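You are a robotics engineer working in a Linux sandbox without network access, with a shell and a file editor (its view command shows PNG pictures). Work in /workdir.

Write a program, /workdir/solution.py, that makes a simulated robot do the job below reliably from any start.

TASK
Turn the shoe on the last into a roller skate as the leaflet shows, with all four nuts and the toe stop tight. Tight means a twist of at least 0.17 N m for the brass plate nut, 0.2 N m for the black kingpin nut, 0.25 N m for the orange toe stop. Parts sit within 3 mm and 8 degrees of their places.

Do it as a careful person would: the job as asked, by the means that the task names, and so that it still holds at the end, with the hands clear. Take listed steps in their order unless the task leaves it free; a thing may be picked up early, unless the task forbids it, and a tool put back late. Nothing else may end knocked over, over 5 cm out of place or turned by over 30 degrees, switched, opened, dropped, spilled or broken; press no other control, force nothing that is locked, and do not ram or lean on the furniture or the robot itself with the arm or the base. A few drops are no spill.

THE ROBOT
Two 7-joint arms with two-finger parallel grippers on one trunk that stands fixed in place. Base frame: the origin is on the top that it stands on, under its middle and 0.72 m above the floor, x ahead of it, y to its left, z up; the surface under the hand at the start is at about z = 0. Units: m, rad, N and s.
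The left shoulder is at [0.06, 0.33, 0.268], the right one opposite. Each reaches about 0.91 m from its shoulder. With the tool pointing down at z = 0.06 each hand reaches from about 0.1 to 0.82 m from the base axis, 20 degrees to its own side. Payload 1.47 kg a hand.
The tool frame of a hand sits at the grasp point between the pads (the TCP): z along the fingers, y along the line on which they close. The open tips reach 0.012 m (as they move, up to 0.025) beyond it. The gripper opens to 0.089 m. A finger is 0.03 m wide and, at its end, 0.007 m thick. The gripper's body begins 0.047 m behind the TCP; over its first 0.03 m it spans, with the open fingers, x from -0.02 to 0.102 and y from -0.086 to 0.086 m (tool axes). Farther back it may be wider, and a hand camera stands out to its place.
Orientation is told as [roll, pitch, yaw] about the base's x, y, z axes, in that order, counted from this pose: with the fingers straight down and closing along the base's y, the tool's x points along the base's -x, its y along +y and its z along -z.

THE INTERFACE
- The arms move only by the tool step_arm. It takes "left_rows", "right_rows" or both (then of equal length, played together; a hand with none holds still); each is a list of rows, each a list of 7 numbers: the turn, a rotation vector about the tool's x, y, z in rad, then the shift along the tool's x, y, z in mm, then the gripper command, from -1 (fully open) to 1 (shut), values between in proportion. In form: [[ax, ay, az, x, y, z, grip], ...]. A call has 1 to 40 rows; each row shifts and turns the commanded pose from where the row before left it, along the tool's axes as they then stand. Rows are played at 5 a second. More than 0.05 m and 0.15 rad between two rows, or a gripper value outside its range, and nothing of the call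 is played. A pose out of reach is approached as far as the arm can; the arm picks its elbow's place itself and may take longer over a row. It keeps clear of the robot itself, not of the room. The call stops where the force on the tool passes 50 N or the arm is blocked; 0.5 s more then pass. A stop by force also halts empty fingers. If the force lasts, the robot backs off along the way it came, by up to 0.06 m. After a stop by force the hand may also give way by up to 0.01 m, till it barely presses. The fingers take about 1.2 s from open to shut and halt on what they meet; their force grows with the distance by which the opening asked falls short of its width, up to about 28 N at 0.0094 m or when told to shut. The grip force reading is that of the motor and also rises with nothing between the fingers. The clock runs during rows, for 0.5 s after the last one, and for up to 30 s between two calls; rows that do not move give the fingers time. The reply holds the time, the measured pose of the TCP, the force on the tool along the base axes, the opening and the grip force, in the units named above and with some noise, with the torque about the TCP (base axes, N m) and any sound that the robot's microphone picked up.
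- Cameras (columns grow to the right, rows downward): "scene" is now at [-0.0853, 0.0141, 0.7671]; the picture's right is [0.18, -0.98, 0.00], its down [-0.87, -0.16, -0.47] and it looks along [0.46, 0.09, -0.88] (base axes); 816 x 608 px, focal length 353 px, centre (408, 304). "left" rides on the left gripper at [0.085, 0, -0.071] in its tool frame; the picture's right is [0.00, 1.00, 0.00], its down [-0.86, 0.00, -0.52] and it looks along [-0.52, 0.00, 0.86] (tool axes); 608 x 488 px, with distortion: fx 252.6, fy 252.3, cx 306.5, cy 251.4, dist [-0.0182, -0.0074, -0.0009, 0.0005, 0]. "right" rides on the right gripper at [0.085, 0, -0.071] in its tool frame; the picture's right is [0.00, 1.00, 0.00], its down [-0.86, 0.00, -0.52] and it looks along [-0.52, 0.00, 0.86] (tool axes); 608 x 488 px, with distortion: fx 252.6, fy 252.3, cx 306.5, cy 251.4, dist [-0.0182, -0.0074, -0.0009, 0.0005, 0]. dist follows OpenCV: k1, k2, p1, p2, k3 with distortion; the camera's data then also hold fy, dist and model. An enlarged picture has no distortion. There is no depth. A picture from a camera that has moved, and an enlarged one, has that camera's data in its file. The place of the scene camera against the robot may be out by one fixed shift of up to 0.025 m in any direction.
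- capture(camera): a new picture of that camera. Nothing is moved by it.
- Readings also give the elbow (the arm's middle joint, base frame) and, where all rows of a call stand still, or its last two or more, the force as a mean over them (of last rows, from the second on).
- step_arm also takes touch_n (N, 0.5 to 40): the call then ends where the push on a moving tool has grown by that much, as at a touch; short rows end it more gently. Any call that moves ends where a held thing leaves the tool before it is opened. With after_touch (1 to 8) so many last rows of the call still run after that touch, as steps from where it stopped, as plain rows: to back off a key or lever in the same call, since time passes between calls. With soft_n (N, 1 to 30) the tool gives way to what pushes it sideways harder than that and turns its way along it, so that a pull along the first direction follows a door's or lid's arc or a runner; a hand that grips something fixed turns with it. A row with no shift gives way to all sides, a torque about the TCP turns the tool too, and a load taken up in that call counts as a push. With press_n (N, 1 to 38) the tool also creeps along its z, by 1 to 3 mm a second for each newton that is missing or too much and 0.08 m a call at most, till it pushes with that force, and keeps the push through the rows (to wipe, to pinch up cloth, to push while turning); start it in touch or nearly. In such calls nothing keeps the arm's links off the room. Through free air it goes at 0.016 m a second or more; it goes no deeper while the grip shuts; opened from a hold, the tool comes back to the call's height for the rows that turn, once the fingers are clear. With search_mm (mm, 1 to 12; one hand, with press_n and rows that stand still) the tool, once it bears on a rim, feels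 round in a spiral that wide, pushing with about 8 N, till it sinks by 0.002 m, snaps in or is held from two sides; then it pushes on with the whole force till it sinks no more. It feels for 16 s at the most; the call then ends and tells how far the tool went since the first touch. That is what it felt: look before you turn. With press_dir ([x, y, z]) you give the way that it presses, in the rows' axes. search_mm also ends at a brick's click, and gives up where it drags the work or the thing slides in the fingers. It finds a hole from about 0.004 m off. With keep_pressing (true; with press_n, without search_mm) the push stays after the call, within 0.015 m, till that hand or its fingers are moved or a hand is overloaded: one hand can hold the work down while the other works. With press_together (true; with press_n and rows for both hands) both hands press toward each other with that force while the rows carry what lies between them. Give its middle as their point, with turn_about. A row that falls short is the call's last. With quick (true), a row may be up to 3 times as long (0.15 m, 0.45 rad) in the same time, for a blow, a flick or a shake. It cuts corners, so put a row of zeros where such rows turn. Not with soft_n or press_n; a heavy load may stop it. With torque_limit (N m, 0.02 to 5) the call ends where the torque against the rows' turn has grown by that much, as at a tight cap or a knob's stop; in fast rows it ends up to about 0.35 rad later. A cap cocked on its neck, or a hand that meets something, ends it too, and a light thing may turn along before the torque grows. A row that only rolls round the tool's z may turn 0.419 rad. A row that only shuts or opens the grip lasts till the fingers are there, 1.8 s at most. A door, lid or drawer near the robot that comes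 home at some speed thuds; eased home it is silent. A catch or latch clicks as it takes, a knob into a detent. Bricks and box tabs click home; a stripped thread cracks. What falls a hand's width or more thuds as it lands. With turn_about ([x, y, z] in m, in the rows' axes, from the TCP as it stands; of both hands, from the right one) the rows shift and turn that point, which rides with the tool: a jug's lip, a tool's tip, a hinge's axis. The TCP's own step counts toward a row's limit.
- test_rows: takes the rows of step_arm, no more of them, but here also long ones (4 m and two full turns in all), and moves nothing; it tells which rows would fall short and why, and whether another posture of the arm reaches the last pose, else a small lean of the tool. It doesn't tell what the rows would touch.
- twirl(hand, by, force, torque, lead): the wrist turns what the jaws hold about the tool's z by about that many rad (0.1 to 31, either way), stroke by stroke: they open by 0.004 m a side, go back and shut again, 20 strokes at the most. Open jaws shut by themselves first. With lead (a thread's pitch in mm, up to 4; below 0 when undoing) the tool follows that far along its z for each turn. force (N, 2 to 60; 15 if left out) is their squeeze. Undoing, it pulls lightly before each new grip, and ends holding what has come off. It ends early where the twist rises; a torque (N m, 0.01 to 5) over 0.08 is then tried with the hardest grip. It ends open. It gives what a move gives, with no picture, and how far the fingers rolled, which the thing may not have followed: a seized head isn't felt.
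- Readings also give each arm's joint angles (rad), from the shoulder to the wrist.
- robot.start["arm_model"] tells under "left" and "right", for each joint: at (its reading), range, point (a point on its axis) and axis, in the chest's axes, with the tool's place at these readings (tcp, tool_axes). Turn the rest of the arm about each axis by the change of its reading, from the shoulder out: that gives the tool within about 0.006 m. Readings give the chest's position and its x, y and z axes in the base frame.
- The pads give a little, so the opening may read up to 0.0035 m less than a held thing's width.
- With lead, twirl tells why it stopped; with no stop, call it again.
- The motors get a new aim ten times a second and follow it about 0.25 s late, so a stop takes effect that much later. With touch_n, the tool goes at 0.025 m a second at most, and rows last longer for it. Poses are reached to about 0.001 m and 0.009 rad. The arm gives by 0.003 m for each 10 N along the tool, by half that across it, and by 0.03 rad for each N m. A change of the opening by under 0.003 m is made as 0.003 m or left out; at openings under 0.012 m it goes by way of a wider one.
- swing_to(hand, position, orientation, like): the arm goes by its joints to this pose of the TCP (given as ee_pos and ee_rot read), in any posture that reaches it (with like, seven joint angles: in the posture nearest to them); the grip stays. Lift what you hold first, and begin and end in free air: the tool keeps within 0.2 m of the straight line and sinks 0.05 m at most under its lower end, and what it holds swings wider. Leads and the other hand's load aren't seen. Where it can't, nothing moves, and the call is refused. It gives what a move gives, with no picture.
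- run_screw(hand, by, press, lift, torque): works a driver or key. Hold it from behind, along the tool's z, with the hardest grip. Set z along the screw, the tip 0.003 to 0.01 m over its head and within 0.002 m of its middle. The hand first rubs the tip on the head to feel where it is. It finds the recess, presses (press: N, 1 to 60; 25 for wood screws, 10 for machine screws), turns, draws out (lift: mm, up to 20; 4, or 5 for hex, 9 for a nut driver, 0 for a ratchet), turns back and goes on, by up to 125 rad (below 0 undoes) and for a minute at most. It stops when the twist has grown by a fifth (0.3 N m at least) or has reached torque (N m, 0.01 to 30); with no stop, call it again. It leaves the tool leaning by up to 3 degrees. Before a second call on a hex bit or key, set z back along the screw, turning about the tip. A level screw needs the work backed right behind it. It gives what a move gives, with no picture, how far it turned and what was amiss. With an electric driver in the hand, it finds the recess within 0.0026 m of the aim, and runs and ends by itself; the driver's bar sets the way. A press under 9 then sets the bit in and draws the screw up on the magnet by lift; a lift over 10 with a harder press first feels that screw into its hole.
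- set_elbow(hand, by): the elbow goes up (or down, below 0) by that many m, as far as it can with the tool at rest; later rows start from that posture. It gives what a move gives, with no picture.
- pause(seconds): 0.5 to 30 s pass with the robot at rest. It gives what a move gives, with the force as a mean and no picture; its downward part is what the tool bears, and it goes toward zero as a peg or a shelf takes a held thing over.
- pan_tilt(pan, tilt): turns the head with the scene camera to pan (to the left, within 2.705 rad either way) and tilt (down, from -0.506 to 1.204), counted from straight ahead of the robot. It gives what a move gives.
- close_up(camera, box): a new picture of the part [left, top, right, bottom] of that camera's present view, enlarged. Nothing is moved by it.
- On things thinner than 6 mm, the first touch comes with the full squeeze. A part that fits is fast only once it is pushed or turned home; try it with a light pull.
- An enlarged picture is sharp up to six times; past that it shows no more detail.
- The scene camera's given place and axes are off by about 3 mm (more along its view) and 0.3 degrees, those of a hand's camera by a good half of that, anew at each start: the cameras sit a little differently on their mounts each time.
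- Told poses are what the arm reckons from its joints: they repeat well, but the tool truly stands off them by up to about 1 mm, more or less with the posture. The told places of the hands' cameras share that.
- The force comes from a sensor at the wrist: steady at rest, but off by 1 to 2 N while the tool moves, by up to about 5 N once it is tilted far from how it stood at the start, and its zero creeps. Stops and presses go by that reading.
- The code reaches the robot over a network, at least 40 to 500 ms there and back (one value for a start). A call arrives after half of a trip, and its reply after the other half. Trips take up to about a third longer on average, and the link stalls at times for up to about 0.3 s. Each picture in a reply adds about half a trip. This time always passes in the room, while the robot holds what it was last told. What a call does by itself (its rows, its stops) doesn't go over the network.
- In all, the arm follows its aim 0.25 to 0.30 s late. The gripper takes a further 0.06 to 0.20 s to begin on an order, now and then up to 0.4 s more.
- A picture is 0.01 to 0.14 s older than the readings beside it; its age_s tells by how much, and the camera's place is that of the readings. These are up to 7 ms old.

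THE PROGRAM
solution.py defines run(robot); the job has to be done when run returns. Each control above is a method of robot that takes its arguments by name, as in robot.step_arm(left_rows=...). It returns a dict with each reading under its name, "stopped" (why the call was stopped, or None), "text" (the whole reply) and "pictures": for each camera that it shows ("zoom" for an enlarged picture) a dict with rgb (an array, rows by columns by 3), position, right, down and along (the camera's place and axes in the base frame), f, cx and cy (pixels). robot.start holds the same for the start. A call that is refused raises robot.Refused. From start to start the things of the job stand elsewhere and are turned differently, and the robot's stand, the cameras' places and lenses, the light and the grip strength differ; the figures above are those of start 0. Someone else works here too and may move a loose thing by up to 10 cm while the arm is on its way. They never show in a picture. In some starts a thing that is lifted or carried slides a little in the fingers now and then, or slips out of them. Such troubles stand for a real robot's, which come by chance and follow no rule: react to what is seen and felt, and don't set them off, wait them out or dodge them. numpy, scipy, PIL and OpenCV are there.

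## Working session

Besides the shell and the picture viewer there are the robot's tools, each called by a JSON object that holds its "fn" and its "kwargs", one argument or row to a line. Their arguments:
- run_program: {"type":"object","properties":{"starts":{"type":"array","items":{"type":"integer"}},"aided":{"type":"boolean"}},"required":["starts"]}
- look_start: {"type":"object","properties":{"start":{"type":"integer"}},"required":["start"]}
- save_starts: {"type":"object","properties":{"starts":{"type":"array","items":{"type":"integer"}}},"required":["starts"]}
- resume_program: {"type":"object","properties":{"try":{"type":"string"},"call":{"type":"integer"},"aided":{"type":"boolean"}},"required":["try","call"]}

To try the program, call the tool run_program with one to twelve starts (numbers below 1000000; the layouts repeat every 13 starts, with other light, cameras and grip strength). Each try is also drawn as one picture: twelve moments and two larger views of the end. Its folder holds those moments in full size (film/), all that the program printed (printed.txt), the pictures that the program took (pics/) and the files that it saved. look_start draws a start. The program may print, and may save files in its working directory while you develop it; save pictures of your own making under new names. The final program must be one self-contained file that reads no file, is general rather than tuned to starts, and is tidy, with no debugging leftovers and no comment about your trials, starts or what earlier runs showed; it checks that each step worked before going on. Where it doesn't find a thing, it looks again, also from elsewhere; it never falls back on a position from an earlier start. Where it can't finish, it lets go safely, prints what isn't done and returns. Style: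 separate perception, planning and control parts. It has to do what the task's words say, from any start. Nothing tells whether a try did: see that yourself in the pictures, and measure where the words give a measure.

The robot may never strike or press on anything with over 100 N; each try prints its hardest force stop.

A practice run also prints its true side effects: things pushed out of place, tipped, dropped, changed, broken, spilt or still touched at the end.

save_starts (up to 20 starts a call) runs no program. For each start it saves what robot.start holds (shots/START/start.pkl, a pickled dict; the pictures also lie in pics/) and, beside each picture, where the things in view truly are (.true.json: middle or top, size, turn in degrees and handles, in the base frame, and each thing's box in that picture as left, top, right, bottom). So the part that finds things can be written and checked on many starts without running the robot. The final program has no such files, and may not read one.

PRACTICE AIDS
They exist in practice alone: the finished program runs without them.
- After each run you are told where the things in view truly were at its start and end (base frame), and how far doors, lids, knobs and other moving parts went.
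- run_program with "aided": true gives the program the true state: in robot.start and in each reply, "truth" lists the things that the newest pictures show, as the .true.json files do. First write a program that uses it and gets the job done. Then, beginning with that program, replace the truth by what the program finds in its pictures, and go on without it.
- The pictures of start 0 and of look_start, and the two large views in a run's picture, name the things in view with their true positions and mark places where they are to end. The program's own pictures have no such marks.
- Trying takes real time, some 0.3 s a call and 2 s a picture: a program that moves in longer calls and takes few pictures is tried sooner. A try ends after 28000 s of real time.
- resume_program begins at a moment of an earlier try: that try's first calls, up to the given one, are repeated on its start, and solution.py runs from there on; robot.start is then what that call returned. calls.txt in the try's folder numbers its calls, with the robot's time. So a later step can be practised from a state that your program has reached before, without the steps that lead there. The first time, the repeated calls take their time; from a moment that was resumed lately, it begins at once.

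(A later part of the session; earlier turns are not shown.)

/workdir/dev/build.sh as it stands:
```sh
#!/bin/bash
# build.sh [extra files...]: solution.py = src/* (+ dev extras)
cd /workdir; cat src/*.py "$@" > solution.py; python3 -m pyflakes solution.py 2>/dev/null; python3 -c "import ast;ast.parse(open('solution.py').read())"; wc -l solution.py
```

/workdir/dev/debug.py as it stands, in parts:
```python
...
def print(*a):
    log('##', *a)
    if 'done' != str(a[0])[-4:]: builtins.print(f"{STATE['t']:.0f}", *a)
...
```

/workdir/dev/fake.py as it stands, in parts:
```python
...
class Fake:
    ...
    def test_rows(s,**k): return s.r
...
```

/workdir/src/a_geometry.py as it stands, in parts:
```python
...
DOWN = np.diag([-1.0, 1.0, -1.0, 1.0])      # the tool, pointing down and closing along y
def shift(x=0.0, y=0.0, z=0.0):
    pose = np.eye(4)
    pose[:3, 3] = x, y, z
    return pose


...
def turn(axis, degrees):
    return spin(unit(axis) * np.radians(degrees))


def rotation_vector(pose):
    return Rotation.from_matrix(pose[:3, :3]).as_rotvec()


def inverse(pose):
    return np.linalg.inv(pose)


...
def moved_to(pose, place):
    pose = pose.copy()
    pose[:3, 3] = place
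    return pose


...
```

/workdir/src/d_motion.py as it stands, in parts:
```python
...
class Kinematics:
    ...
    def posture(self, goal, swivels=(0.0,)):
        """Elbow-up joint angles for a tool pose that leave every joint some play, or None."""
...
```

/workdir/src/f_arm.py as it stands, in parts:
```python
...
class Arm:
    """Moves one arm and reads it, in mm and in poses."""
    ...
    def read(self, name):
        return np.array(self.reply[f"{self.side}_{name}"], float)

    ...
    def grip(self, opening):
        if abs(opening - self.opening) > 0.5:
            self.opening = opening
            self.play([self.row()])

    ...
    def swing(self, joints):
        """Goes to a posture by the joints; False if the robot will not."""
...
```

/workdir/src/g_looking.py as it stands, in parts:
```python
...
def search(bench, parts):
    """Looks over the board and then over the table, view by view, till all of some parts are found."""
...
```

```bash
cd /workdir/runs; for s in 26 33; do echo == $s; wc -l 015_start$s/log.txt; grep -n '##' 015_start$s/log.txt | head -8; done; n=$(grep -n 'cannot be looked' 015_start26/log.txt | head -1 | cut -d: -f1); sed -n "$((n-45)),$((n+3))p" 015_start26/log.txt | cut -c1-260
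```

```text
== 26
760 015_start26/log.txt
147:[93 134] ## plate: done
196:[138 192] ## brass nut at the heel: the brass nut cannot be looked at
269:[203 335] ## brass nut at the heel: done
321:[250 392] ## brass nut at the toe: the brass nut cannot be looked at
370:[295 452] ## brass nut at the toe: the brass nut cannot be looked at
418:[339 509] ## brass nut at the toe: the brass nut cannot be looked at
467:[384 568] ## brass nut at the toe: the brass nut cannot be looked at
515:[428 627] ## brass nut at the toe: the brass nut cannot be looked at
== 33
1123 015_start33/log.txt
562:[333 428] ## plate: done
633:[396 567] ## brass nut at the heel: done
687:[444 637] ## brass nut at the toe: the brass nut cannot be looked at
702:[452 642] ## brass nut at the toe: the brass nut has been moved
757:[501 716] ## brass nut at the toe: the brass nut cannot be looked at
810:[549 789] ## brass nut at the toe: the brass nut cannot be looked at
863:[597 861] ## brass nut at the toe: the brass nut cannot be looked at
916:[645 931] ## brass nut at the toe: the brass nut cannot be looked at
[97 142]   . capture 
[98 142]   . close_up [252, 88, 355, 170]
[98 142] identify 6 at [173.6 217.6  17. ] x1 -> brass nut [174.8 219.1  17. ] tilt 0 hd 0 q 0.64 ERR [-0.2 -0.9  0. ] true tilt 0 yaw -104.0 cpu 0.2
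[98 142] best_grasp L brass nut c 13.3 at [176.8 221.1  42.1] tilt 30 lean 30 held [-10.    0.   23.2] op 33 cpu 7.8
[98 142] best_grasp R brass nut c 0.7 at [177.8 219.1  38.2] tilt 0 lean 0 held [ 3.   0.  21.2] op 33 cpu 0.5
[99 155]   . swing l 0  [231.9 576.7 319.9] [   0.    0. -125.] F [ 0.4 -0.1  0.1] Tz 0.0 w 36.0 j7 0.0 
[100 155]   . swing_to REFUSED it found no way there; nothing moved
[101 157]   . swing r 0  [ 231.  -575.7  320.4] [  0.   0. 125.] F [ 0.4 -0.1 -0.3] Tz -0.01 w 45.6 j7 0.0 
[102 157]   . swing_to REFUSED it found no way there; nothing moved
[103 157]   . swing_to REFUSED it found no way there; nothing moved
[104 162]   . swing r 0  [222.3 206.  319.5] [-0.  0. 20.] F [ 0.2 -0.2 -0.2] Tz -0.01 w 45.6 j7 -2.21 
[105 162]   . swing_to REFUSED it found no way there; nothing moved
[106 163]   . swing r 0  [222.6 205.6 319.7] [-0.  0. 19.] F [ 0.3  0.  -0.3] Tz 0.0 w 45.6 j7 -2.2 
[107 163]   . swing_to REFUSED it found no way there; nothing moved
[108 164]   . swing r 0  [222.6 205.6 319.6] [-0.  0. 20.] F [ 0.3  0.  -0.3] Tz -0.02 w 45.6 j7 -2.21 
[109 164]   . swing_to REFUSED it found no way there; nothing moved
[110 164]   . swing_to REFUSED it found no way there; nothing moved
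[111 166]   . swing r 0  [222.7 205.6 319.6] [-0.  0. 19.] F [ 0.5 -0.1 -0.4] Tz 0.0 w 45.6 j7 -2.2 
[112 166]   . swing_to REFUSED it found no way there; nothing moved
[113 168]   . swing r 0  [209.4 209.9 319.7] [-0.  0. 40.] F [ 0.4  0.  -0.2] Tz 0.0 w 45.6 j7 -2.52 
[114 168]   . swing_to REFUSED it found no way there; nothing moved
[115 174]   . swing r 0  [181.3 217.3 319.5] [  0.   0. 160.] F [ 0.5 -0.2 -0.6] Tz -0.01 w 45.6 j7 1.69 
[116 174]   . swing_to REFUSED it found no way there; nothing moved
[117 175]   . swing r 0  [182.4 216.2 319.5] [  0.   0. 161.] F [ 0.5 -0.1 -0.1] Tz -0.01 w 45.6 j7 1.68 
[118 175]   . swing_to REFUSED it found no way there; nothing moved
[119 177]   . swing r 0  [181.3 216.3 319.7] [  0.   0. 160.] F [ 0.5  0.  -0.2] Tz 0.01 w 45.6 j7 1.69 
[120 177]   . swing_to REFUSED it found no way there; nothing moved
[121 177]   . swing_to REFUSED it found no way there; nothing moved
[122 178]   . swing r 0  [181.4 216.2 319.7] [  0.   0. 160.] F [ 0.3 -0.3 -0.4] Tz 0.0 w 45.6 j7 1.68 
[123 178]   . swing_to REFUSED it found no way there; nothing moved
[124 178]   . swing_to REFUSED it found no way there; nothing moved
[125 178]   . swing_to REFUSED it found no way there; nothing moved
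[126 180]   . swing r 0  [181.4 216.2 319.7] [  0.   0. 161.] F [ 0.2  0.  -0.3] Tz 0.0 w 45.6 j7 1.67 
[127 180]   . swing_to REFUSED it found no way there; nothing moved
[128 182]   . swing r 0  [180.1 214.1 319.6] [  0.   0. 140.] F [ 0.2 -0.1 -0.5] Tz 0.0 w 45.6 j7 2.05 
[129 182]   . swing_to REFUSED it found no way there; nothing moved
[130 182]   . swing_to REFUSED it found no way there; nothing moved
[131 184]   . swing r 0  [181.1 214.4 319.7] [  0.   0. 140.] F [ 0.4 -0.1 -0.3] Tz 0.0 w 45.6 j7 2.05 
[132 184]   . swing_to REFUSED it found no way there; nothing moved
[133 184]   . swing_to REFUSED it found no way there; nothing moved
[134 184]   . swing_to REFUSED it found no way there; nothing moved
[135 186]   . swing r 0  [181.  214.4 319.7] [  0.   0. 140.] F [ 0.3 -0.3 -0.2] Tz 0.01 w 45.6 j7 2.05 
[136 186]   . swing_to REFUSED it found no way there; nothing moved
[137 192]   . swing r 0  [225.3 204.7 319.4] [-0.  0.  0.] F [ 0.4 -0.4 -0.1] Tz 0.0 w 45.6 j7 -1.87 
[138 192]   . swing_to REFUSED it found no way there; nothing moved
[138 192] ## brass nut at the heel: the brass nut cannot be looked at
[139 196]   . swing r 0  [ 231.5 -575.6  320.2] [ -0.  -0. 125.] F [ 0.4 -0.2 -0.2] Tz 0.01 w 45.6 j7 0.01 
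[140 200]   . swing l 0  [259.1 349.8 115.8] [  0.   0. -20.] F [ 0.2  0.  -0.1] Tz 0.0 w 36.0 j7 2.66 
[141 200]   . capture 
```

```bash
cd /workdir/runs; cat 015_start*/log.txt | grep -E 'REFUSED|\. test' | sed -E 's/^\[[0-9]+ [0-9]+\] +//' | sed -E 's/-?[0-9]+(\.[0-9]+)?/N/g' | cut -c1-230 | sort | uniq -c | sort -rn | head -30
```

```text
   1271 . swing_to REFUSED it found no way there; nothing moved
      1 . test right hand would fall short: row N (row N: the arm would meet the other arm; short by N m and N rad; no clear posture reaches the last pose from here; it does with the tool turned by [N, N, N] rad about the base axes)
```

```bash
cd /workdir/runs; grep -n '##' 015_start29/log.txt | cut -c1-150; n=$(grep -n 'stopped on its way' 015_start29/log.txt | head -1 | cut -d: -f1); sed -n "$((n-40)),$((n+12))p" 015_start29/log.txt | cut -c1-240
```

```text
143:[91 120] ## plate: done
219:[156 241] ## brass nut at the heel: done
288:[217 356] ## brass nut at the toe: done
318:[240 392] ## red cushion at the heel: done
348:[263 424] ## red cushion at the toe: done
398:[297 478] ## truck at the heel: done
431:[322 516] ## truck at the toe: done
463:[346 552] ## white cushion at the heel: done
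492:[368 584] ## white cushion at the toe: done
522:[391 616] ## retainer at the heel: done
557:[416 649] ## retainer at the toe: done
607:[451 708] ## black nut at the heel: there is no way to take the black nut
609:[452 715] ## black nut at the heel: the right arm was stopped on its way
638:[475 748] ## black nut at the heel: the black nut at the heel is not between the jaws
702:[510 774] ## black nut at the heel: the left arm was stopped on its way
709:[514 775] ## black nut at the heel: the black nut has been moved
720:[520 778] ## black nut at the heel: the black nut has been moved
729:[525 782] ## black nut at the heel: the black nut has been moved
740:[532 792] ## black nut at the heel: the black nut has been moved
744:[535 800] ## black nut at the heel: the right arm was stopped on its way
746:[536 802] ## black nut at the heel: the right arm was stopped on its way
747:[536 802] ## Stopped: the black nut at the heel could not be fitted.
748:[536 802] ## Not done: black nut at the heel, black nut at the toe, green spacer, toe stop.
[424 670] identify 2 at [175.1 311.2  17.3] x1 -> black nut [175.8 310.6  17.3] tilt 0 hd 0 q 0.67 ERR [-0.2 -0.4  0.3] true tilt 0 yaw -5.0 cpu 0.3
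[424 670] best_grasp R black nut c 2.2 at [175.8 310.6  38.8] tilt 8 lean 8 held [ 3.   0.  21.3] op 37 cpu 1.6
[425 674]   . step_ r 1  [254.8 282.  116.4] [  0.   0. -20.] F [-0.2 -0.2  0.2] Tz -0.01 w 36.7 j7 -1.51 
[426 674]   . swing_to REFUSED it found no way there; nothing moved
[427 676]   . swing r 0  [228.8 204.3 319.7] [ -0.   0. -21.] F [-0.1  0.  -0.4] Tz -0.01 w 36.7 j7 -1.5 
[428 676]   . swing_to REFUSED it found no way there; nothing moved
[429 676]   . swing_to REFUSED it found no way there; nothing moved
[429 676] best_grasp R black nut c 2.2 at [175.8 310.6  38.8] tilt 8 lean 8 held [ 3.   0.  21.3] op 37 cpu 1.8
[430 676]   . swing_to REFUSED it found no way there; nothing moved
[431 680]   . swing r 0  [229.8 203.4 319.8] [  0.  -0. -21.] F [-0.5 -0.2 -0.1] Tz -0.01 w 36.7 j7 -1.49 
[432 680]   . swing_to REFUSED it found no way there; nothing moved
[433 680]   . swing_to REFUSED it found no way there; nothing moved
[433 680] best_grasp R black nut c 2.2 at [175.8 310.6  38.8] tilt 8 lean 8 held [ 3.   0.  21.3] op 37 cpu 1.9
[434 680]   . swing_to REFUSED it found no way there; nothing moved
[435 684]   . swing r 0  [229.7 203.4 319.7] [  0.  -0. -22.] F [-0.4  0.  -0.4] Tz -0.01 w 36.7 j7 -1.49 
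[436 684]   . swing_to REFUSED it found no way there; nothing moved
[437 684]   . swing_to REFUSED it found no way there; nothing moved
[437 684] best_grasp R black nut c 2.3 at [175.8 310.6  38.8] tilt 8 lean 8 held [ 3.   0.  21.3] op 37 cpu 2.6
[438 684]   . swing_to REFUSED it found no way there; nothing moved
[439 688]   . swing r 0  [229.7 203.4 319.7] [  0.  -0. -22.] F [-0.2 -0.2 -0.2] Tz -0.02 w 36.7 j7 -1.48 
[440 688]   . swing_to REFUSED it found no way there; nothing moved
[441 688]   . swing_to REFUSED it found no way there; nothing moved
[441 688] best_grasp R black nut c 2.3 at [175.8 310.6  38.8] tilt 8 lean 8 held [ 3.   0.  21.3] op 37 cpu 2.1
[442 688]   . swing_to REFUSED it found no way there; nothing moved
[443 692]   . swing r 0  [229.7 203.4 319.6] [  0.  -0. -23.] F [ 0.  -0.2 -0.3] Tz -0.01 w 36.7 j7 -1.47 
[444 692]   . swing_to REFUSED it found no way there; nothing moved
[445 692]   . swing_to REFUSED it found no way there; nothing moved
[445 692] best_grasp R black nut c 2.4 at [175.8 310.6  38.8] tilt 8 lean 8 held [ 3.   0.  21.3] op 37 cpu 2.2
[446 692]   . swing_to REFUSED it found no way there; nothing moved
[447 696]   . swing r 0  [229.7 203.4 319.6] [  0.  -0. -23.] F [-0.3  0.1 -0.1] Tz 0.0 w 36.7 j7 -1.46 
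[448 696]   . swing_to REFUSED it found no way there; nothing moved
[449 696]   . swing_to REFUSED it found no way there; nothing moved
[449 696] best_grasp R black nut c 3.1 at [178.9 305.3  40. ] tilt 8 lean 8 held [ 3.   0.  23.3] op 37 cpu 3.2
[449 696] best_grasp R black nut c 3.5 at [178.5 312.2  40.6] tilt 15 lean 15 held [ 3.   0.  23.3] op 37 cpu 4.3
[450 708]   . swing r 0  [197.2 323.1 122.3] [  -0.  -15. -150.] F [-0.2 -0.6 -0.4] Tz -0.02 w 36.7 j7 0.76 
[451 708]   . close_up [252, 180, 355, 263]
[451 708] identify 2 at [175.8 310.6  17.3] x2 -> black nut [175.5 310.5  17.3] tilt 0 hd 0 q 0.71 ERR [-0.5 -0.5  0.3] true tilt 0 yaw -5.0 cpu 0.4
[451 708] best_grasp R black nut c 3.2 at [178.2 312.1  40.6] tilt 15 lean 15 held [ 3.   0.  23.3] op 37 cpu 4.1
[451 708] ## black nut at the heel: there is no way to take the black nut
[452 715]   . swing r 0  [415.7 -96.5 206.1] [ 62. -29. 172.] F [ 9.4  2.1 -0.2] Tz -0.49 w 38.3 j7 0.6 stopped (right hand): the force on the tool passed its limit at 50 N (the readings are fro stops so far: 1, the hardest at 50 N
[452 715] ## black nut at the heel: the right arm was stopped on its way
[453 718]   . swing r 0  [ 231.9 -575.8  320.3] [  0.  -0. 125.] F [ 0.2  0.  -0.4] Tz -0.01 w 36.7 j7 0.0  stops so far: 1, the hardest at 50 N
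[454 720]   . swing l 0  [378.9 409.6 116.3] [ -0.  -0. 120.] F [ 0.2  0.1 -0.1] Tz 0.01 w 32.0 j7 -1.29  stops so far: 1, the hardest at 50 N
[455 720]   . capture 
[456 720]   . close_up [243, 122, 362, 218]
[456 720] identify 2 at [400.2 373.   17.3] x1 -> black nut [401.  372.6  17.3] tilt 0 hd 0 q 0.69 ERR [-1.   0.6  0.3] true tilt 0 yaw -161.0 cpu 0.3
[456 720] best_grasp L black nut c 0.0 at [400.2 375.5  38.6] tilt 0 lean 0 held [ 3.   0.  21.3] op 37 cpu 0.4
[457 723]   . step_ l 1  [378.8 409.8 116.3] [ -0.  -0. 120.] F [-0.3  0.  -0.2] Tz 0.0 w 36.7 j7 -1.29  stops so far: 1, the hardest at 50 N
[458 724]   . swing l 0  [399.9 374.8 123.3] [ -0.   0. 105.] F [-0.2  0.1 -0.3] Tz 0.0 w 36.7 j7 -1.45  stops so far: 1, the hardest at 50 N
[459 724]   . close_up [252, 180, 356, 263]
[459 724] identify 2 at [401.  372.6  17.3] x2 -> black nut [401.1 372.5  17.3] tilt 0 hd 0 q 0.69 ERR [-0.9  0.5  0.3] true tilt 0 yaw -161.0 cpu 0.4
[459 724] best_grasp L black nut c 0.0 at [400.3 375.4  38.6] tilt 0 lean 0 held [ 3.   0.  21.3] op 37 cpu 0.4
[461 726]   . step_ l 2  [400.1 375.3  83.6] [  0.   0. 105.] F [-0.5  0.1 -0.1] Tz 0.0 w 36.7 j7 -1.45  stops so far: 1, the hardest at 50 N
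```

```bash
cd /workdir/runs; ls 015_start29 015_start29/film; grep -n "^450\|^451\|^452" 015_start29/calls.txt | cut -c1-400; grep -n "test r" 015_start*/log.txt | cut -c1-400
```

```text
015_start29:
calls.txt
film
film.png
log.txt
pics
printed.txt
solution.py

015_start29/film:
00_0s.png
01_34s.png
02_69s.png
03_93s.png
04_135s.png
05_190s.png
06_268s.png
07_376s.png
08_522s.png
09_614s.png
10_720s.png
11_804s.png
450:450 737.6 s swing_to
451:451 737.7 s close_up
452:452 739.1 s step_arm
015_start38/log.txt:752:[580 923]   . test right hand would fall short: row 3 (row 3: the arm would meet the other arm; short by 0.019 m and 0.0 rad; no clear posture reaches the last pose from here; it does with the tool turned by [0.192, 0.192, -0.035] rad about the base axes)
```

View /workdir/start0/pics/000_scene.png

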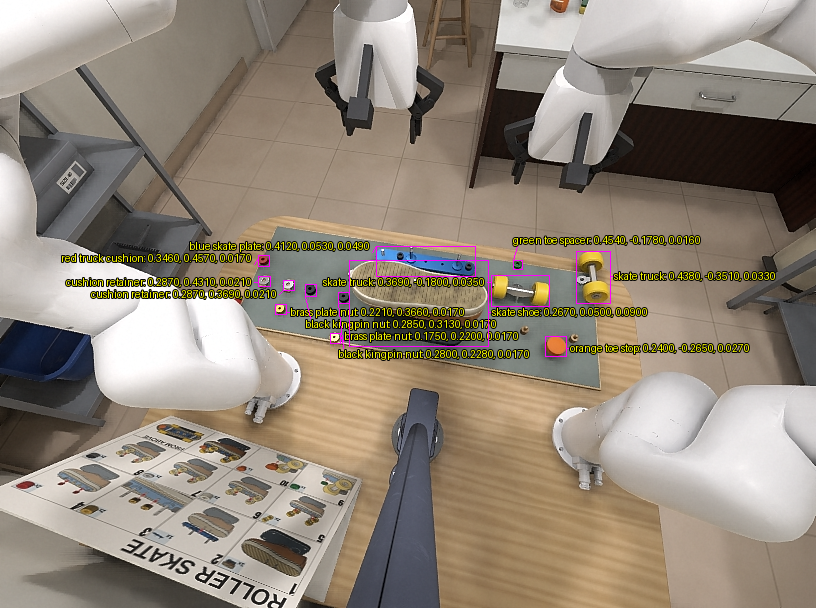

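```bash
cd /workdir; cat > dev/x_probe.py <<'EOF'


def run(robot):
    import re, json
    out = open('probe.txt', 'w')
    def say(*a): builtins.print(*a, file=out, flush=True)
    L, R = Arm(robot, 'left'), Arm(robot, 'right')
    def park(arm, bearing, r=300, z=320):
        p = arm.kinematics.posture(shift(*arm.kinematics.shoulder[:2], z) @ turn(Z, bearing) @ shift(r) @ turn(Z, 180) @ DOWN)
        ok = arm.swing(p); say('park', arm.side, bearing, r, z, ok, np.round(arm.joints, 2), arm.read('elbow'))
    def row(a, b):
        d = inverse(a) @ b
        return [float(v) for v in (*rotation_vector(d), *d[:3, 3], 0.0)]
    def test(arm, poses):
        rows = [row(a, b) for a, b in zip([arm.aim, *poses], poses)]
        return robot.test_rows(**{arm.side + '_rows': rows})['text']
    L.grip(36); R.grip(36)
    sh = L.kinematics.shoulder
    first = True
    for bearing in (55, 90, 125):
        park(L, bearing)
        for yaw in (160, 90, 20, -60):
            top = shift(330, 230, 320) @ turn(Z, yaw) @ DOWN
            p = R.kinematics.posture(top)
            if p is None or not R.swing(p): say('no', yaw); continue
            say('at', yaw, np.round(R.joints, 2))
            for z in (38, 120, 220):
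                for az in (-55, -25, 5):
                    d = turn(Z, az)[:3, 0]
                    a = moved_to(top, sh * (1, 1, 0) + 270 * d + z * Z)
                    poses = [moved_to(top, sh * (1, 1, 0) + 270 * d + 320 * Z), a] + [moved_to(top, sh * (1, 1, 0) + r * d + z * Z) for r in range(260, 80, -10)]
                    t = test(R, poses)
                    if first: say(t); first = False
                    m = re.search(r'row (\d+) \(row \d+: ([^;]*);', t) or re.search(r'row (\d+): ([^;]*);', t)
                    say('B', bearing, 'yaw', yaw, 'z', z, 'az', az, 'first bad r', (270 - 10 * (int(m.group(1)) - 2), m.group(2)) if m else t[:100])
    park(R, -55)
    for yaw in (180, 90, 0, -90):
        for az in (-50, 0):
          for tilt in (0, 15, 30):
            d = turn(Z, az)[:3, 0]
            top = shift(*(sh * (1, 1, 0) + 300 * d + 250 * Z)) @ turn(Z, az) @ turn(Y, tilt) @ turn(Z, yaw + 10) @ DOWN
            p = L.kinematics.posture(top)
            if p is None or not L.swing(p): say('no', yaw); continue
            for z in (38, 120):
                poses = [moved_to(top, sh * (1, 1, 0) + r * d + z * Z) for r in range(300, 80, -10)]
                t = test(L, poses)
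                m = re.search(r'row (\d+): ([^;]*);', t)
                mine = min([r for r in range(300, 80, -10) if L.kinematics.posture(moved_to(top, sh * (1, 1, 0) + r * d + z * Z)) is not None], default=None)
                say('near yaw', yaw, 'az', az, 'tilt', tilt, 'z', z, 'first bad r', (300 - 10 * (int(m.group(1)) - 1), m.group(2)) if m else t[:100], 'mine ok', mine)
EOF
dev/build.sh dev/debug.py dev/x_probe.py
```

```text
1960 solution.py
```

{"fn": "run_program", "kwargs": {
  "starts": [0]
}}

```text
start 0: the program ran to its end; ended at 137 s after 198 calls; force stops 0; side effects: none; picture: runs/016_start0/film.png
truly, at the start (base frame, m): blue skate plate middle [0.412, 0.053, 0.049], turned 90.0 degrees; red truck cushion middle [0.22, 0.477, 0.012], turned -29.0 degrees; skate truck middle [0.369, -0.18, 0.035], turned 179.0 degrees; white truck cushion middle [0.347, 0.223, 0.017], turned -102.0 degrees; cushion retainer middle [0.287, 0.369, 0.021], turned 90.0 degrees; red truck cushion middle [0.346, 0.457, 0.017], turned 14.0 degrees; skate truck middle [0.438, -0.351, 0.033], turned -87.0 degrees; white truck cushion middle [0.36, 0.132, 0.017], turned -119.0 degrees; cushion retainer middle [0.287, 0.431, 0.021], turned 90.0 degrees; green toe spacer middle [0.454, -0.178, 0.016], turned 37.0 degrees; brass plate nut middle [0.221, 0.366, 0.017], turned -152.0 degrees; black kingpin nut middle [0.285, 0.313, 0.017], turned -151.0 degrees; brass plate nut middle [0.175, 0.22, 0.017], turned -104.0 degrees; black kingpin nut middle [0.28, 0.228, 0.017], turned -38.0 degrees; orange toe stop middle [0.24, -0.265, 0.027], turned 165.0 degrees; skate shoe middle [0.267, 0.05, 0.09], turned 90.0 degrees
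truly, at the end (base frame, m): blue skate plate middle [0.412, 0.053, 0.049], turned 90.0 degrees; red truck cushion middle [0.22, 0.477, 0.012], turned -29.0 degrees; skate truck middle [0.369, -0.18, 0.035], turned 179.0 degrees; white truck cushion middle [0.347, 0.223, 0.017], turned -102.0 degrees; cushion retainer middle [0.287, 0.369, 0.021], turned 90.0 degrees; red truck cushion middle [0.346, 0.457, 0.017], turned 14.0 degrees; skate truck middle [0.438, -0.351, 0.033], turned -87.0 degrees; white truck cushion middle [0.36, 0.132, 0.017], turned -119.0 degrees; cushion retainer middle [0.287, 0.431, 0.021], turned 90.0 degrees; green toe spacer middle [0.454, -0.178, 0.016], turned 37.0 degrees; brass plate nut middle [0.221, 0.366, 0.017], turned -152.0 degrees; black kingpin nut middle [0.285, 0.313, 0.017], turned -151.0 degrees; brass plate nut middle [0.175, 0.22, 0.017], turned -104.0 degrees; black kingpin nut middle [0.28, 0.228, 0.017], turned -38.0 degrees; orange toe stop middle [0.24, -0.265, 0.027], turned 165.0 degrees; skate shoe middle [0.267, 0.05, 0.09], turned 90.0 degrees
```

```bash
cd /workdir/runs/016_start0; head -c 1500 probe.txt; echo; grep -v '^right\|^left' probe.txt | sed -e "s/the arm would //; s/first bad r//" | awk '/^B/{printf "%s/%s:%s%s ", $6,$8,$9,($10 ~ /meet/ ? $11$12$13 : $10$11$12$13); next} {printf "\n%s\n", $0}' | cut -c1-330 | grep -v '^$'
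```

```text
park left 55 300 320 True [-0.9 -0.6 -0.   2.3 -0.   1.4  0. ] [-0.   0.2  0.5]
at 160 [ 1.1  0.6 -0.   1.   0.   1.6  1.5]
right hand would fall short: row 12, 13, 14, 15, 16, 17, 18, 19, 20 (row 12: the arm would meet the other arm; short by 0.012 m and 0.0 rad; no clear posture reaches the last pose from here)
B 55 yaw 160 z 38 az -55 first bad r (170, 'the arm would meet the other arm')
B 55 yaw 160 z 38 az -25 first bad r (170, 'the arm would meet the other arm')
B 55 yaw 160 z 38 az 5 first bad r (280, 'the arm is stretched')
B 55 yaw 160 z 120 az -55 first bad r (180, 'the arm would meet the other arm')
B 55 yaw 160 z 120 az -25 first bad r (180, 'the arm would meet the other arm')
B 55 yaw 160 z 120 az 5 first bad r (280, 'the arm is stretched')
B 55 yaw 160 z 220 az -55 first bad r (190, 'the arm would meet the other arm')
B 55 yaw 160 z 220 az -25 first bad r (180, 'the arm would meet the other arm')
B 55 yaw 160 z 220 az 5 first bad r (280, 'the arm is stretched')
at 90 [ 1.1  0.6 -0.1  1.   0.   1.6  2.7]
B 55 yaw 90 z 38 az -55 first bad r (170, 'the arm would meet the other arm')
B 55 yaw 90 z 38 az -25 first bad r (170, 'the arm would meet the other arm')
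B 55 yaw 90 z 38 az 5 first bad r (280, 'the arm is stretched')
B 55 yaw 90 z 120 az -55 first bad r (180, 'the arm would meet the other arm')
B 55 yaw 90 z 120 az -25 first bad r (170, 'the arm would meet the other arm')
B 55 yaw 90 z 120 az 5 first bad r (280, 'the arm is stretched')
B 55 yaw 90 z 220 az -55
park left 55 300 320 True [-0.9 -0.6 -0.   2.3 -0.   1.4  0. ] [-0.   0.2  0.5]
at 160 [ 1.1  0.6 -0.   1.   0.   1.6  1.5]
38/-55:(170,theotherarm') 38/-25:(170,theotherarm') 38/5:(280,'thearmisstretched') 120/-55:(180,theotherarm') 120/-25:(180,theotherarm') 120/5:(280,'thearmisstretched') 220/-55:(190,theotherarm') 220/-25:(180,theotherarm') 220/5:(280,'thearmisstretched') 
at 90 [ 1.1  0.6 -0.1  1.   0.   1.6  2.7]
38/-55:(170,theotherarm') 38/-25:(170,theotherarm') 38/5:(280,'thearmisstretched') 120/-55:(180,theotherarm') 120/-25:(170,theotherarm') 120/5:(280,'thearmisstretched') 220/-55:(190,theotherarm') 220/-25:(190,theotherarm') 220/5:(280,'thearmisstretched') 
at 20 [ 1.1  0.6  0.1  1.  -0.   1.6 -2.4]
38/-55:(170,theotherarm') 38/-25:(170,theotherarm') 38/5:(280,'thearmisstretched') 120/-55:(180,theotherarm') 120/-25:(170,theotherarm') 120/5:(280,'thearmisstretched') 220/-55:(200,theotherarm') 220/-25:(210,theotherarm') 220/5:(280,'thearmisstretched') 
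at -60 [ 1.1  0.6 -0.   1.   0.   1.6 -1. ]
38/-55:(170,theotherarm') 38/-25:(170,theotherarm') 38/5:(280,'thearmisstretched') 120/-55:(190,theotherarm') 120/-25:(170,theotherarm') 120/5:(280,'thearmisstretched') 220/-55:(250,theotherarm') 220/-25:(180,theotherarm') 220/5:(280,'thearmisstretched') 
park left 90 300 320 True [-1.5 -0.6 -0.   2.3 -0.   1.4  0. ] [0.1 0.2 0.5]
at 160 [ 1.1  0.6 -0.   1.   0.   1.6  1.5]
38/-55:(170,theotherarm') 38/-25:(170,theotherarm') 38/5:(280,'thearmisstretched') 120/-55:(190,theotherarm') 120/-25:(180,theotherarm') 120/5:(280,'thearmisstretched') 220/-55:(200,theotherarm') 220/-25:(200,theotherarm') 220/5:(280,'thearmisstretched') 
at 90 [ 1.1  0.6 -0.   1.   0.   1.6  2.7]
38/-55:(170,theotherarm') 38/-25:(170,theotherarm') 38/5:(280,'thearmisstretched') 120/-55:(190,theotherarm') 120/-25:(180,theotherarm') 120/5:(280,'thearmisstretched') 220/-55:(200,theotherarm') 220/-25:(190,theotherarm') 220/5:(280,'thearmisstretched') 
at 20 [ 1.1  0.6  0.1  1.  -0.   1.6 -2.4]
38/-55:(180,theotherarm') 38/-25:(170,theotherarm') 38/5:(280,'thearmisstretched') 120/-55:(190,theotherarm') 120/-25:(180,theotherarm') 120/5:(280,'thearmisstretched') 220/-55:(200,theotherarm') 220/-25:(210,theotherarm') 220/5:(280,'thearmisstretched') 
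at -60 [ 1.1  0.6 -0.   1.   0.   1.6 -1. ]
38/-55:(170,theotherarm') 38/-25:(170,theotherarm') 38/5:(280,'thearmisstretched') 120/-55:(190,theotherarm') 120/-25:(180,theotherarm') 120/5:(280,'thearmisstretched') 220/-55:(250,theotherarm') 220/-25:(210,theotherarm') 220/5:(280,'thearmisstretched') 
park left 125 300 320 True [-2.1 -0.6 -0.1  2.3 -0.   1.4  0. ] [0.1 0.2 0.5]
at 160 [ 1.1  0.6 -0.1  1.   0.   1.6  1.5]
38/-55:(130,theotherarm') 38/-25:(170,theotherarm') 38/5:(280,'thearmisstretched') 120/-55:(180,theotherarm') 120/-25:(190,theotherarm') 120/5:(280,'thearmisstretched') 220/-55:(220,theotherarm') 220/-25:(210,theotherarm') 220/5:(280,'thearmisstretched') 
at 90 [ 1.1  0.6 -0.   1.  -0.   1.6  2.7]
38/-55:(130,theotherarm') 38/-25:(170,theotherarm') 38/5:(280,'thearmisstretched') 120/-55:(180,theotherarm') 120/-25:(190,theotherarm') 120/5:(280,'thearmisstretched') 220/-55:(220,theotherarm') 220/-25:(230,theotherarm') 220/5:(280,'thearmisstretched') 
at 20 [ 1.1  0.6  0.   1.  -0.   1.6 -2.4]
38/-55:(140,theotherarm') 38/-25:(170,theotherarm') 38/5:(280,'thearmisstretched') 120/-55:(180,theotherarm') 120/-25:(190,theotherarm') 120/5:(280,'thearmisstretched') 220/-55:(220,theotherarm') 220/-25:(210,theotherarm') 220/5:(280,'thearmisstretched') 
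at -60 [ 1.1  0.6 -0.   1.   0.   1.6 -1. ]
38/-55:(170,therobot'sbody") 38/-25:(170,theotherarm') 38/5:(280,'thearmisstretched') 120/-55:(180,theotherarm') 120/-25:(190,theotherarm') 120/5:(280,'thearmisstretched') 220/-55:(220,theotherarm') 220/-25:(230,theotherarm') 220/5:(280,'thearmisstretched') 
park right -55 300 320 True [-0.9 -0.6 -0.   2.3  0.   1.4  0. ] [-0.  -0.2  0.5]
near yaw 180 az -50 tilt 0 z 38  (160, 'joint 4 at its end (1 is at the shoulder)') mine ok 230
near yaw 180 az -50 tilt 0 z 120  (120, "meet the robot's body") mine ok 200
near yaw 180 az -50 tilt 15 z 38  (100, 'joint 4 at its end (1 is at the shoulder)') mine ok 160
near yaw 180 az -50 tilt 15 z 120  (90, "meet the robot's body") mine ok 120
near yaw 180 az -50 tilt 30 z 38  (90, "meet the robot's body") mine ok 100
near yaw 180 az -50 tilt 30 z 120  (90, "meet the robot's body") mine ok 90
near yaw 180 az 0 tilt 0 z 38  (160, 'joint 4 at its end (1 is at the shoulder)') mine ok 230
near yaw 180 az 0 tilt 0 z 120  (120, "meet the robot's body") mine ok 200
near yaw 180 az 0 tilt 15 z 38  (100, 'joint 4 at its end (1 is at the shoulder)') mine ok 160
near yaw 180 az 0 tilt 15 z 120  (90, "meet the robot's body") mine ok 120
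near yaw 180 az 0 tilt 30 z 38  (100, "meet the robot's body") mine ok 100
near yaw 180 az 0 tilt 30 z 120  (90, "meet the robot's body") mine ok 90
near yaw 90 az -50 tilt 0 z 38  (160, 'joint 4 at its end (1 is at the shoulder)') mine ok 230
near yaw 90 az -50 tilt 0 z 120  (120, "meet the robot's body") mine ok 200
near yaw 90 az -50 tilt 15 z 38  (130, 'joint 4 at its end (1 is at the shoulder)') mine ok 160
near yaw 90 az -50 tilt 15 z 120  (120, "meet the robot's body") mine ok 120
near yaw 90 az -50 tilt 30 z 38  (110, "meet the robot's body") mine ok 100
near yaw 90 az -50 tilt 30 z 120  (100, "meet the robot's body") mine ok 90
near yaw 90 az 0 tilt 0 z 38  (160, 'joint 4 at its end (1 is at the shoulder)') mine ok 230
near yaw 90 az 0 tilt 0 z 120  (130, "meet the robot's body") mine ok 200
near yaw 90 az 0 tilt 15 z 38  (130, 'joint 4 at its end (1 is at the shoulder)') mine ok 160
near yaw 90 az 0 tilt 15 z 120  (110, "meet the robot's body") mine ok 120
near yaw 90 az 0 tilt 30 z 38  (110, "meet the robot's body") mine ok 100
near yaw 90 az 0 tilt 30 z 120  (100, "meet the robot's body") mine ok 90
near yaw 0 az -50 tilt 0 z 38  (160, 'joint 4 at its end (1 is at the shoulder)') mine ok 230
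near yaw 0 az -50 tilt 0 z 120  (170, "meet the robot's body") mine ok 200
near yaw 0 az -50 tilt 15 z 38  (140, "meet the robot's body") mine ok 160
near yaw 0 az -50 tilt 15 z 120  (140, "meet the robot's body") mine ok 120
near yaw 0 az -50 tilt 30 z 38  (110, "meet the robot's body") mine ok 100
near yaw 0 az -50 tilt 30 z 120  (110, "meet the robot's body") mine ok 90
near yaw 0 az 0 tilt 0 z 38  (170, "meet the robot's body") mine ok 230
near yaw 0 az 0 tilt 0 z 120  (170, "meet the robot's body") mine ok 200
near yaw 0 az 0 tilt 15 z 38  (150, "meet the robot's body") mine ok 160
near yaw 0 az 0 tilt 15 z 120  (140, "meet the robot's body") mine ok 120
near yaw 0 az 0 tilt 30 z 38  (120, "meet the robot's body") mine ok 100
near yaw 0 az 0 tilt 30 z 120  (110, "meet the robot's body") mine ok 90
near yaw -90 az -50 tilt 0 z 38  (160, 'joint 4 at its end (1 is at the shoulder)') mine ok 230
near yaw -90 az -50 tilt 0 z 120  (120, "meet the robot's body") mine ok 200
near yaw -90 az -50 tilt 15 z 38  (130, 'joint 4 at its end (1 is at the shoulder)') mine ok 160
near yaw -90 az -50 tilt 15 z 120  (110, "meet the robot's body") mine ok 120
near yaw -90 az -50 tilt 30 z 38  (110, "meet the robot's body") mine ok 100
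near yaw -90 az -50 tilt 30 z 120  (100, "meet the robot's body") mine ok 90
near yaw -90 az 0 tilt 0 z 38  (160, 'joint 4 at its end (1 is at the shoulder)') mine ok 230
near yaw -90 az 0 tilt 0 z 120  (130, "meet the robot's body") mine ok 200
near yaw -90 az 0 tilt 15 z 38  (130, 'joint 4 at its end (1 is at the shoulder)') mine ok 160
near yaw -90 az 0 tilt 15 z 120  (110, "meet the robot's body") mine ok 120
near yaw -90 az 0 tilt 30 z 38  (110, "meet the robot's body") mine ok 100
near yaw -90 az 0 tilt 30 z 120  (100, "meet the robot's body") mine ok 90
```

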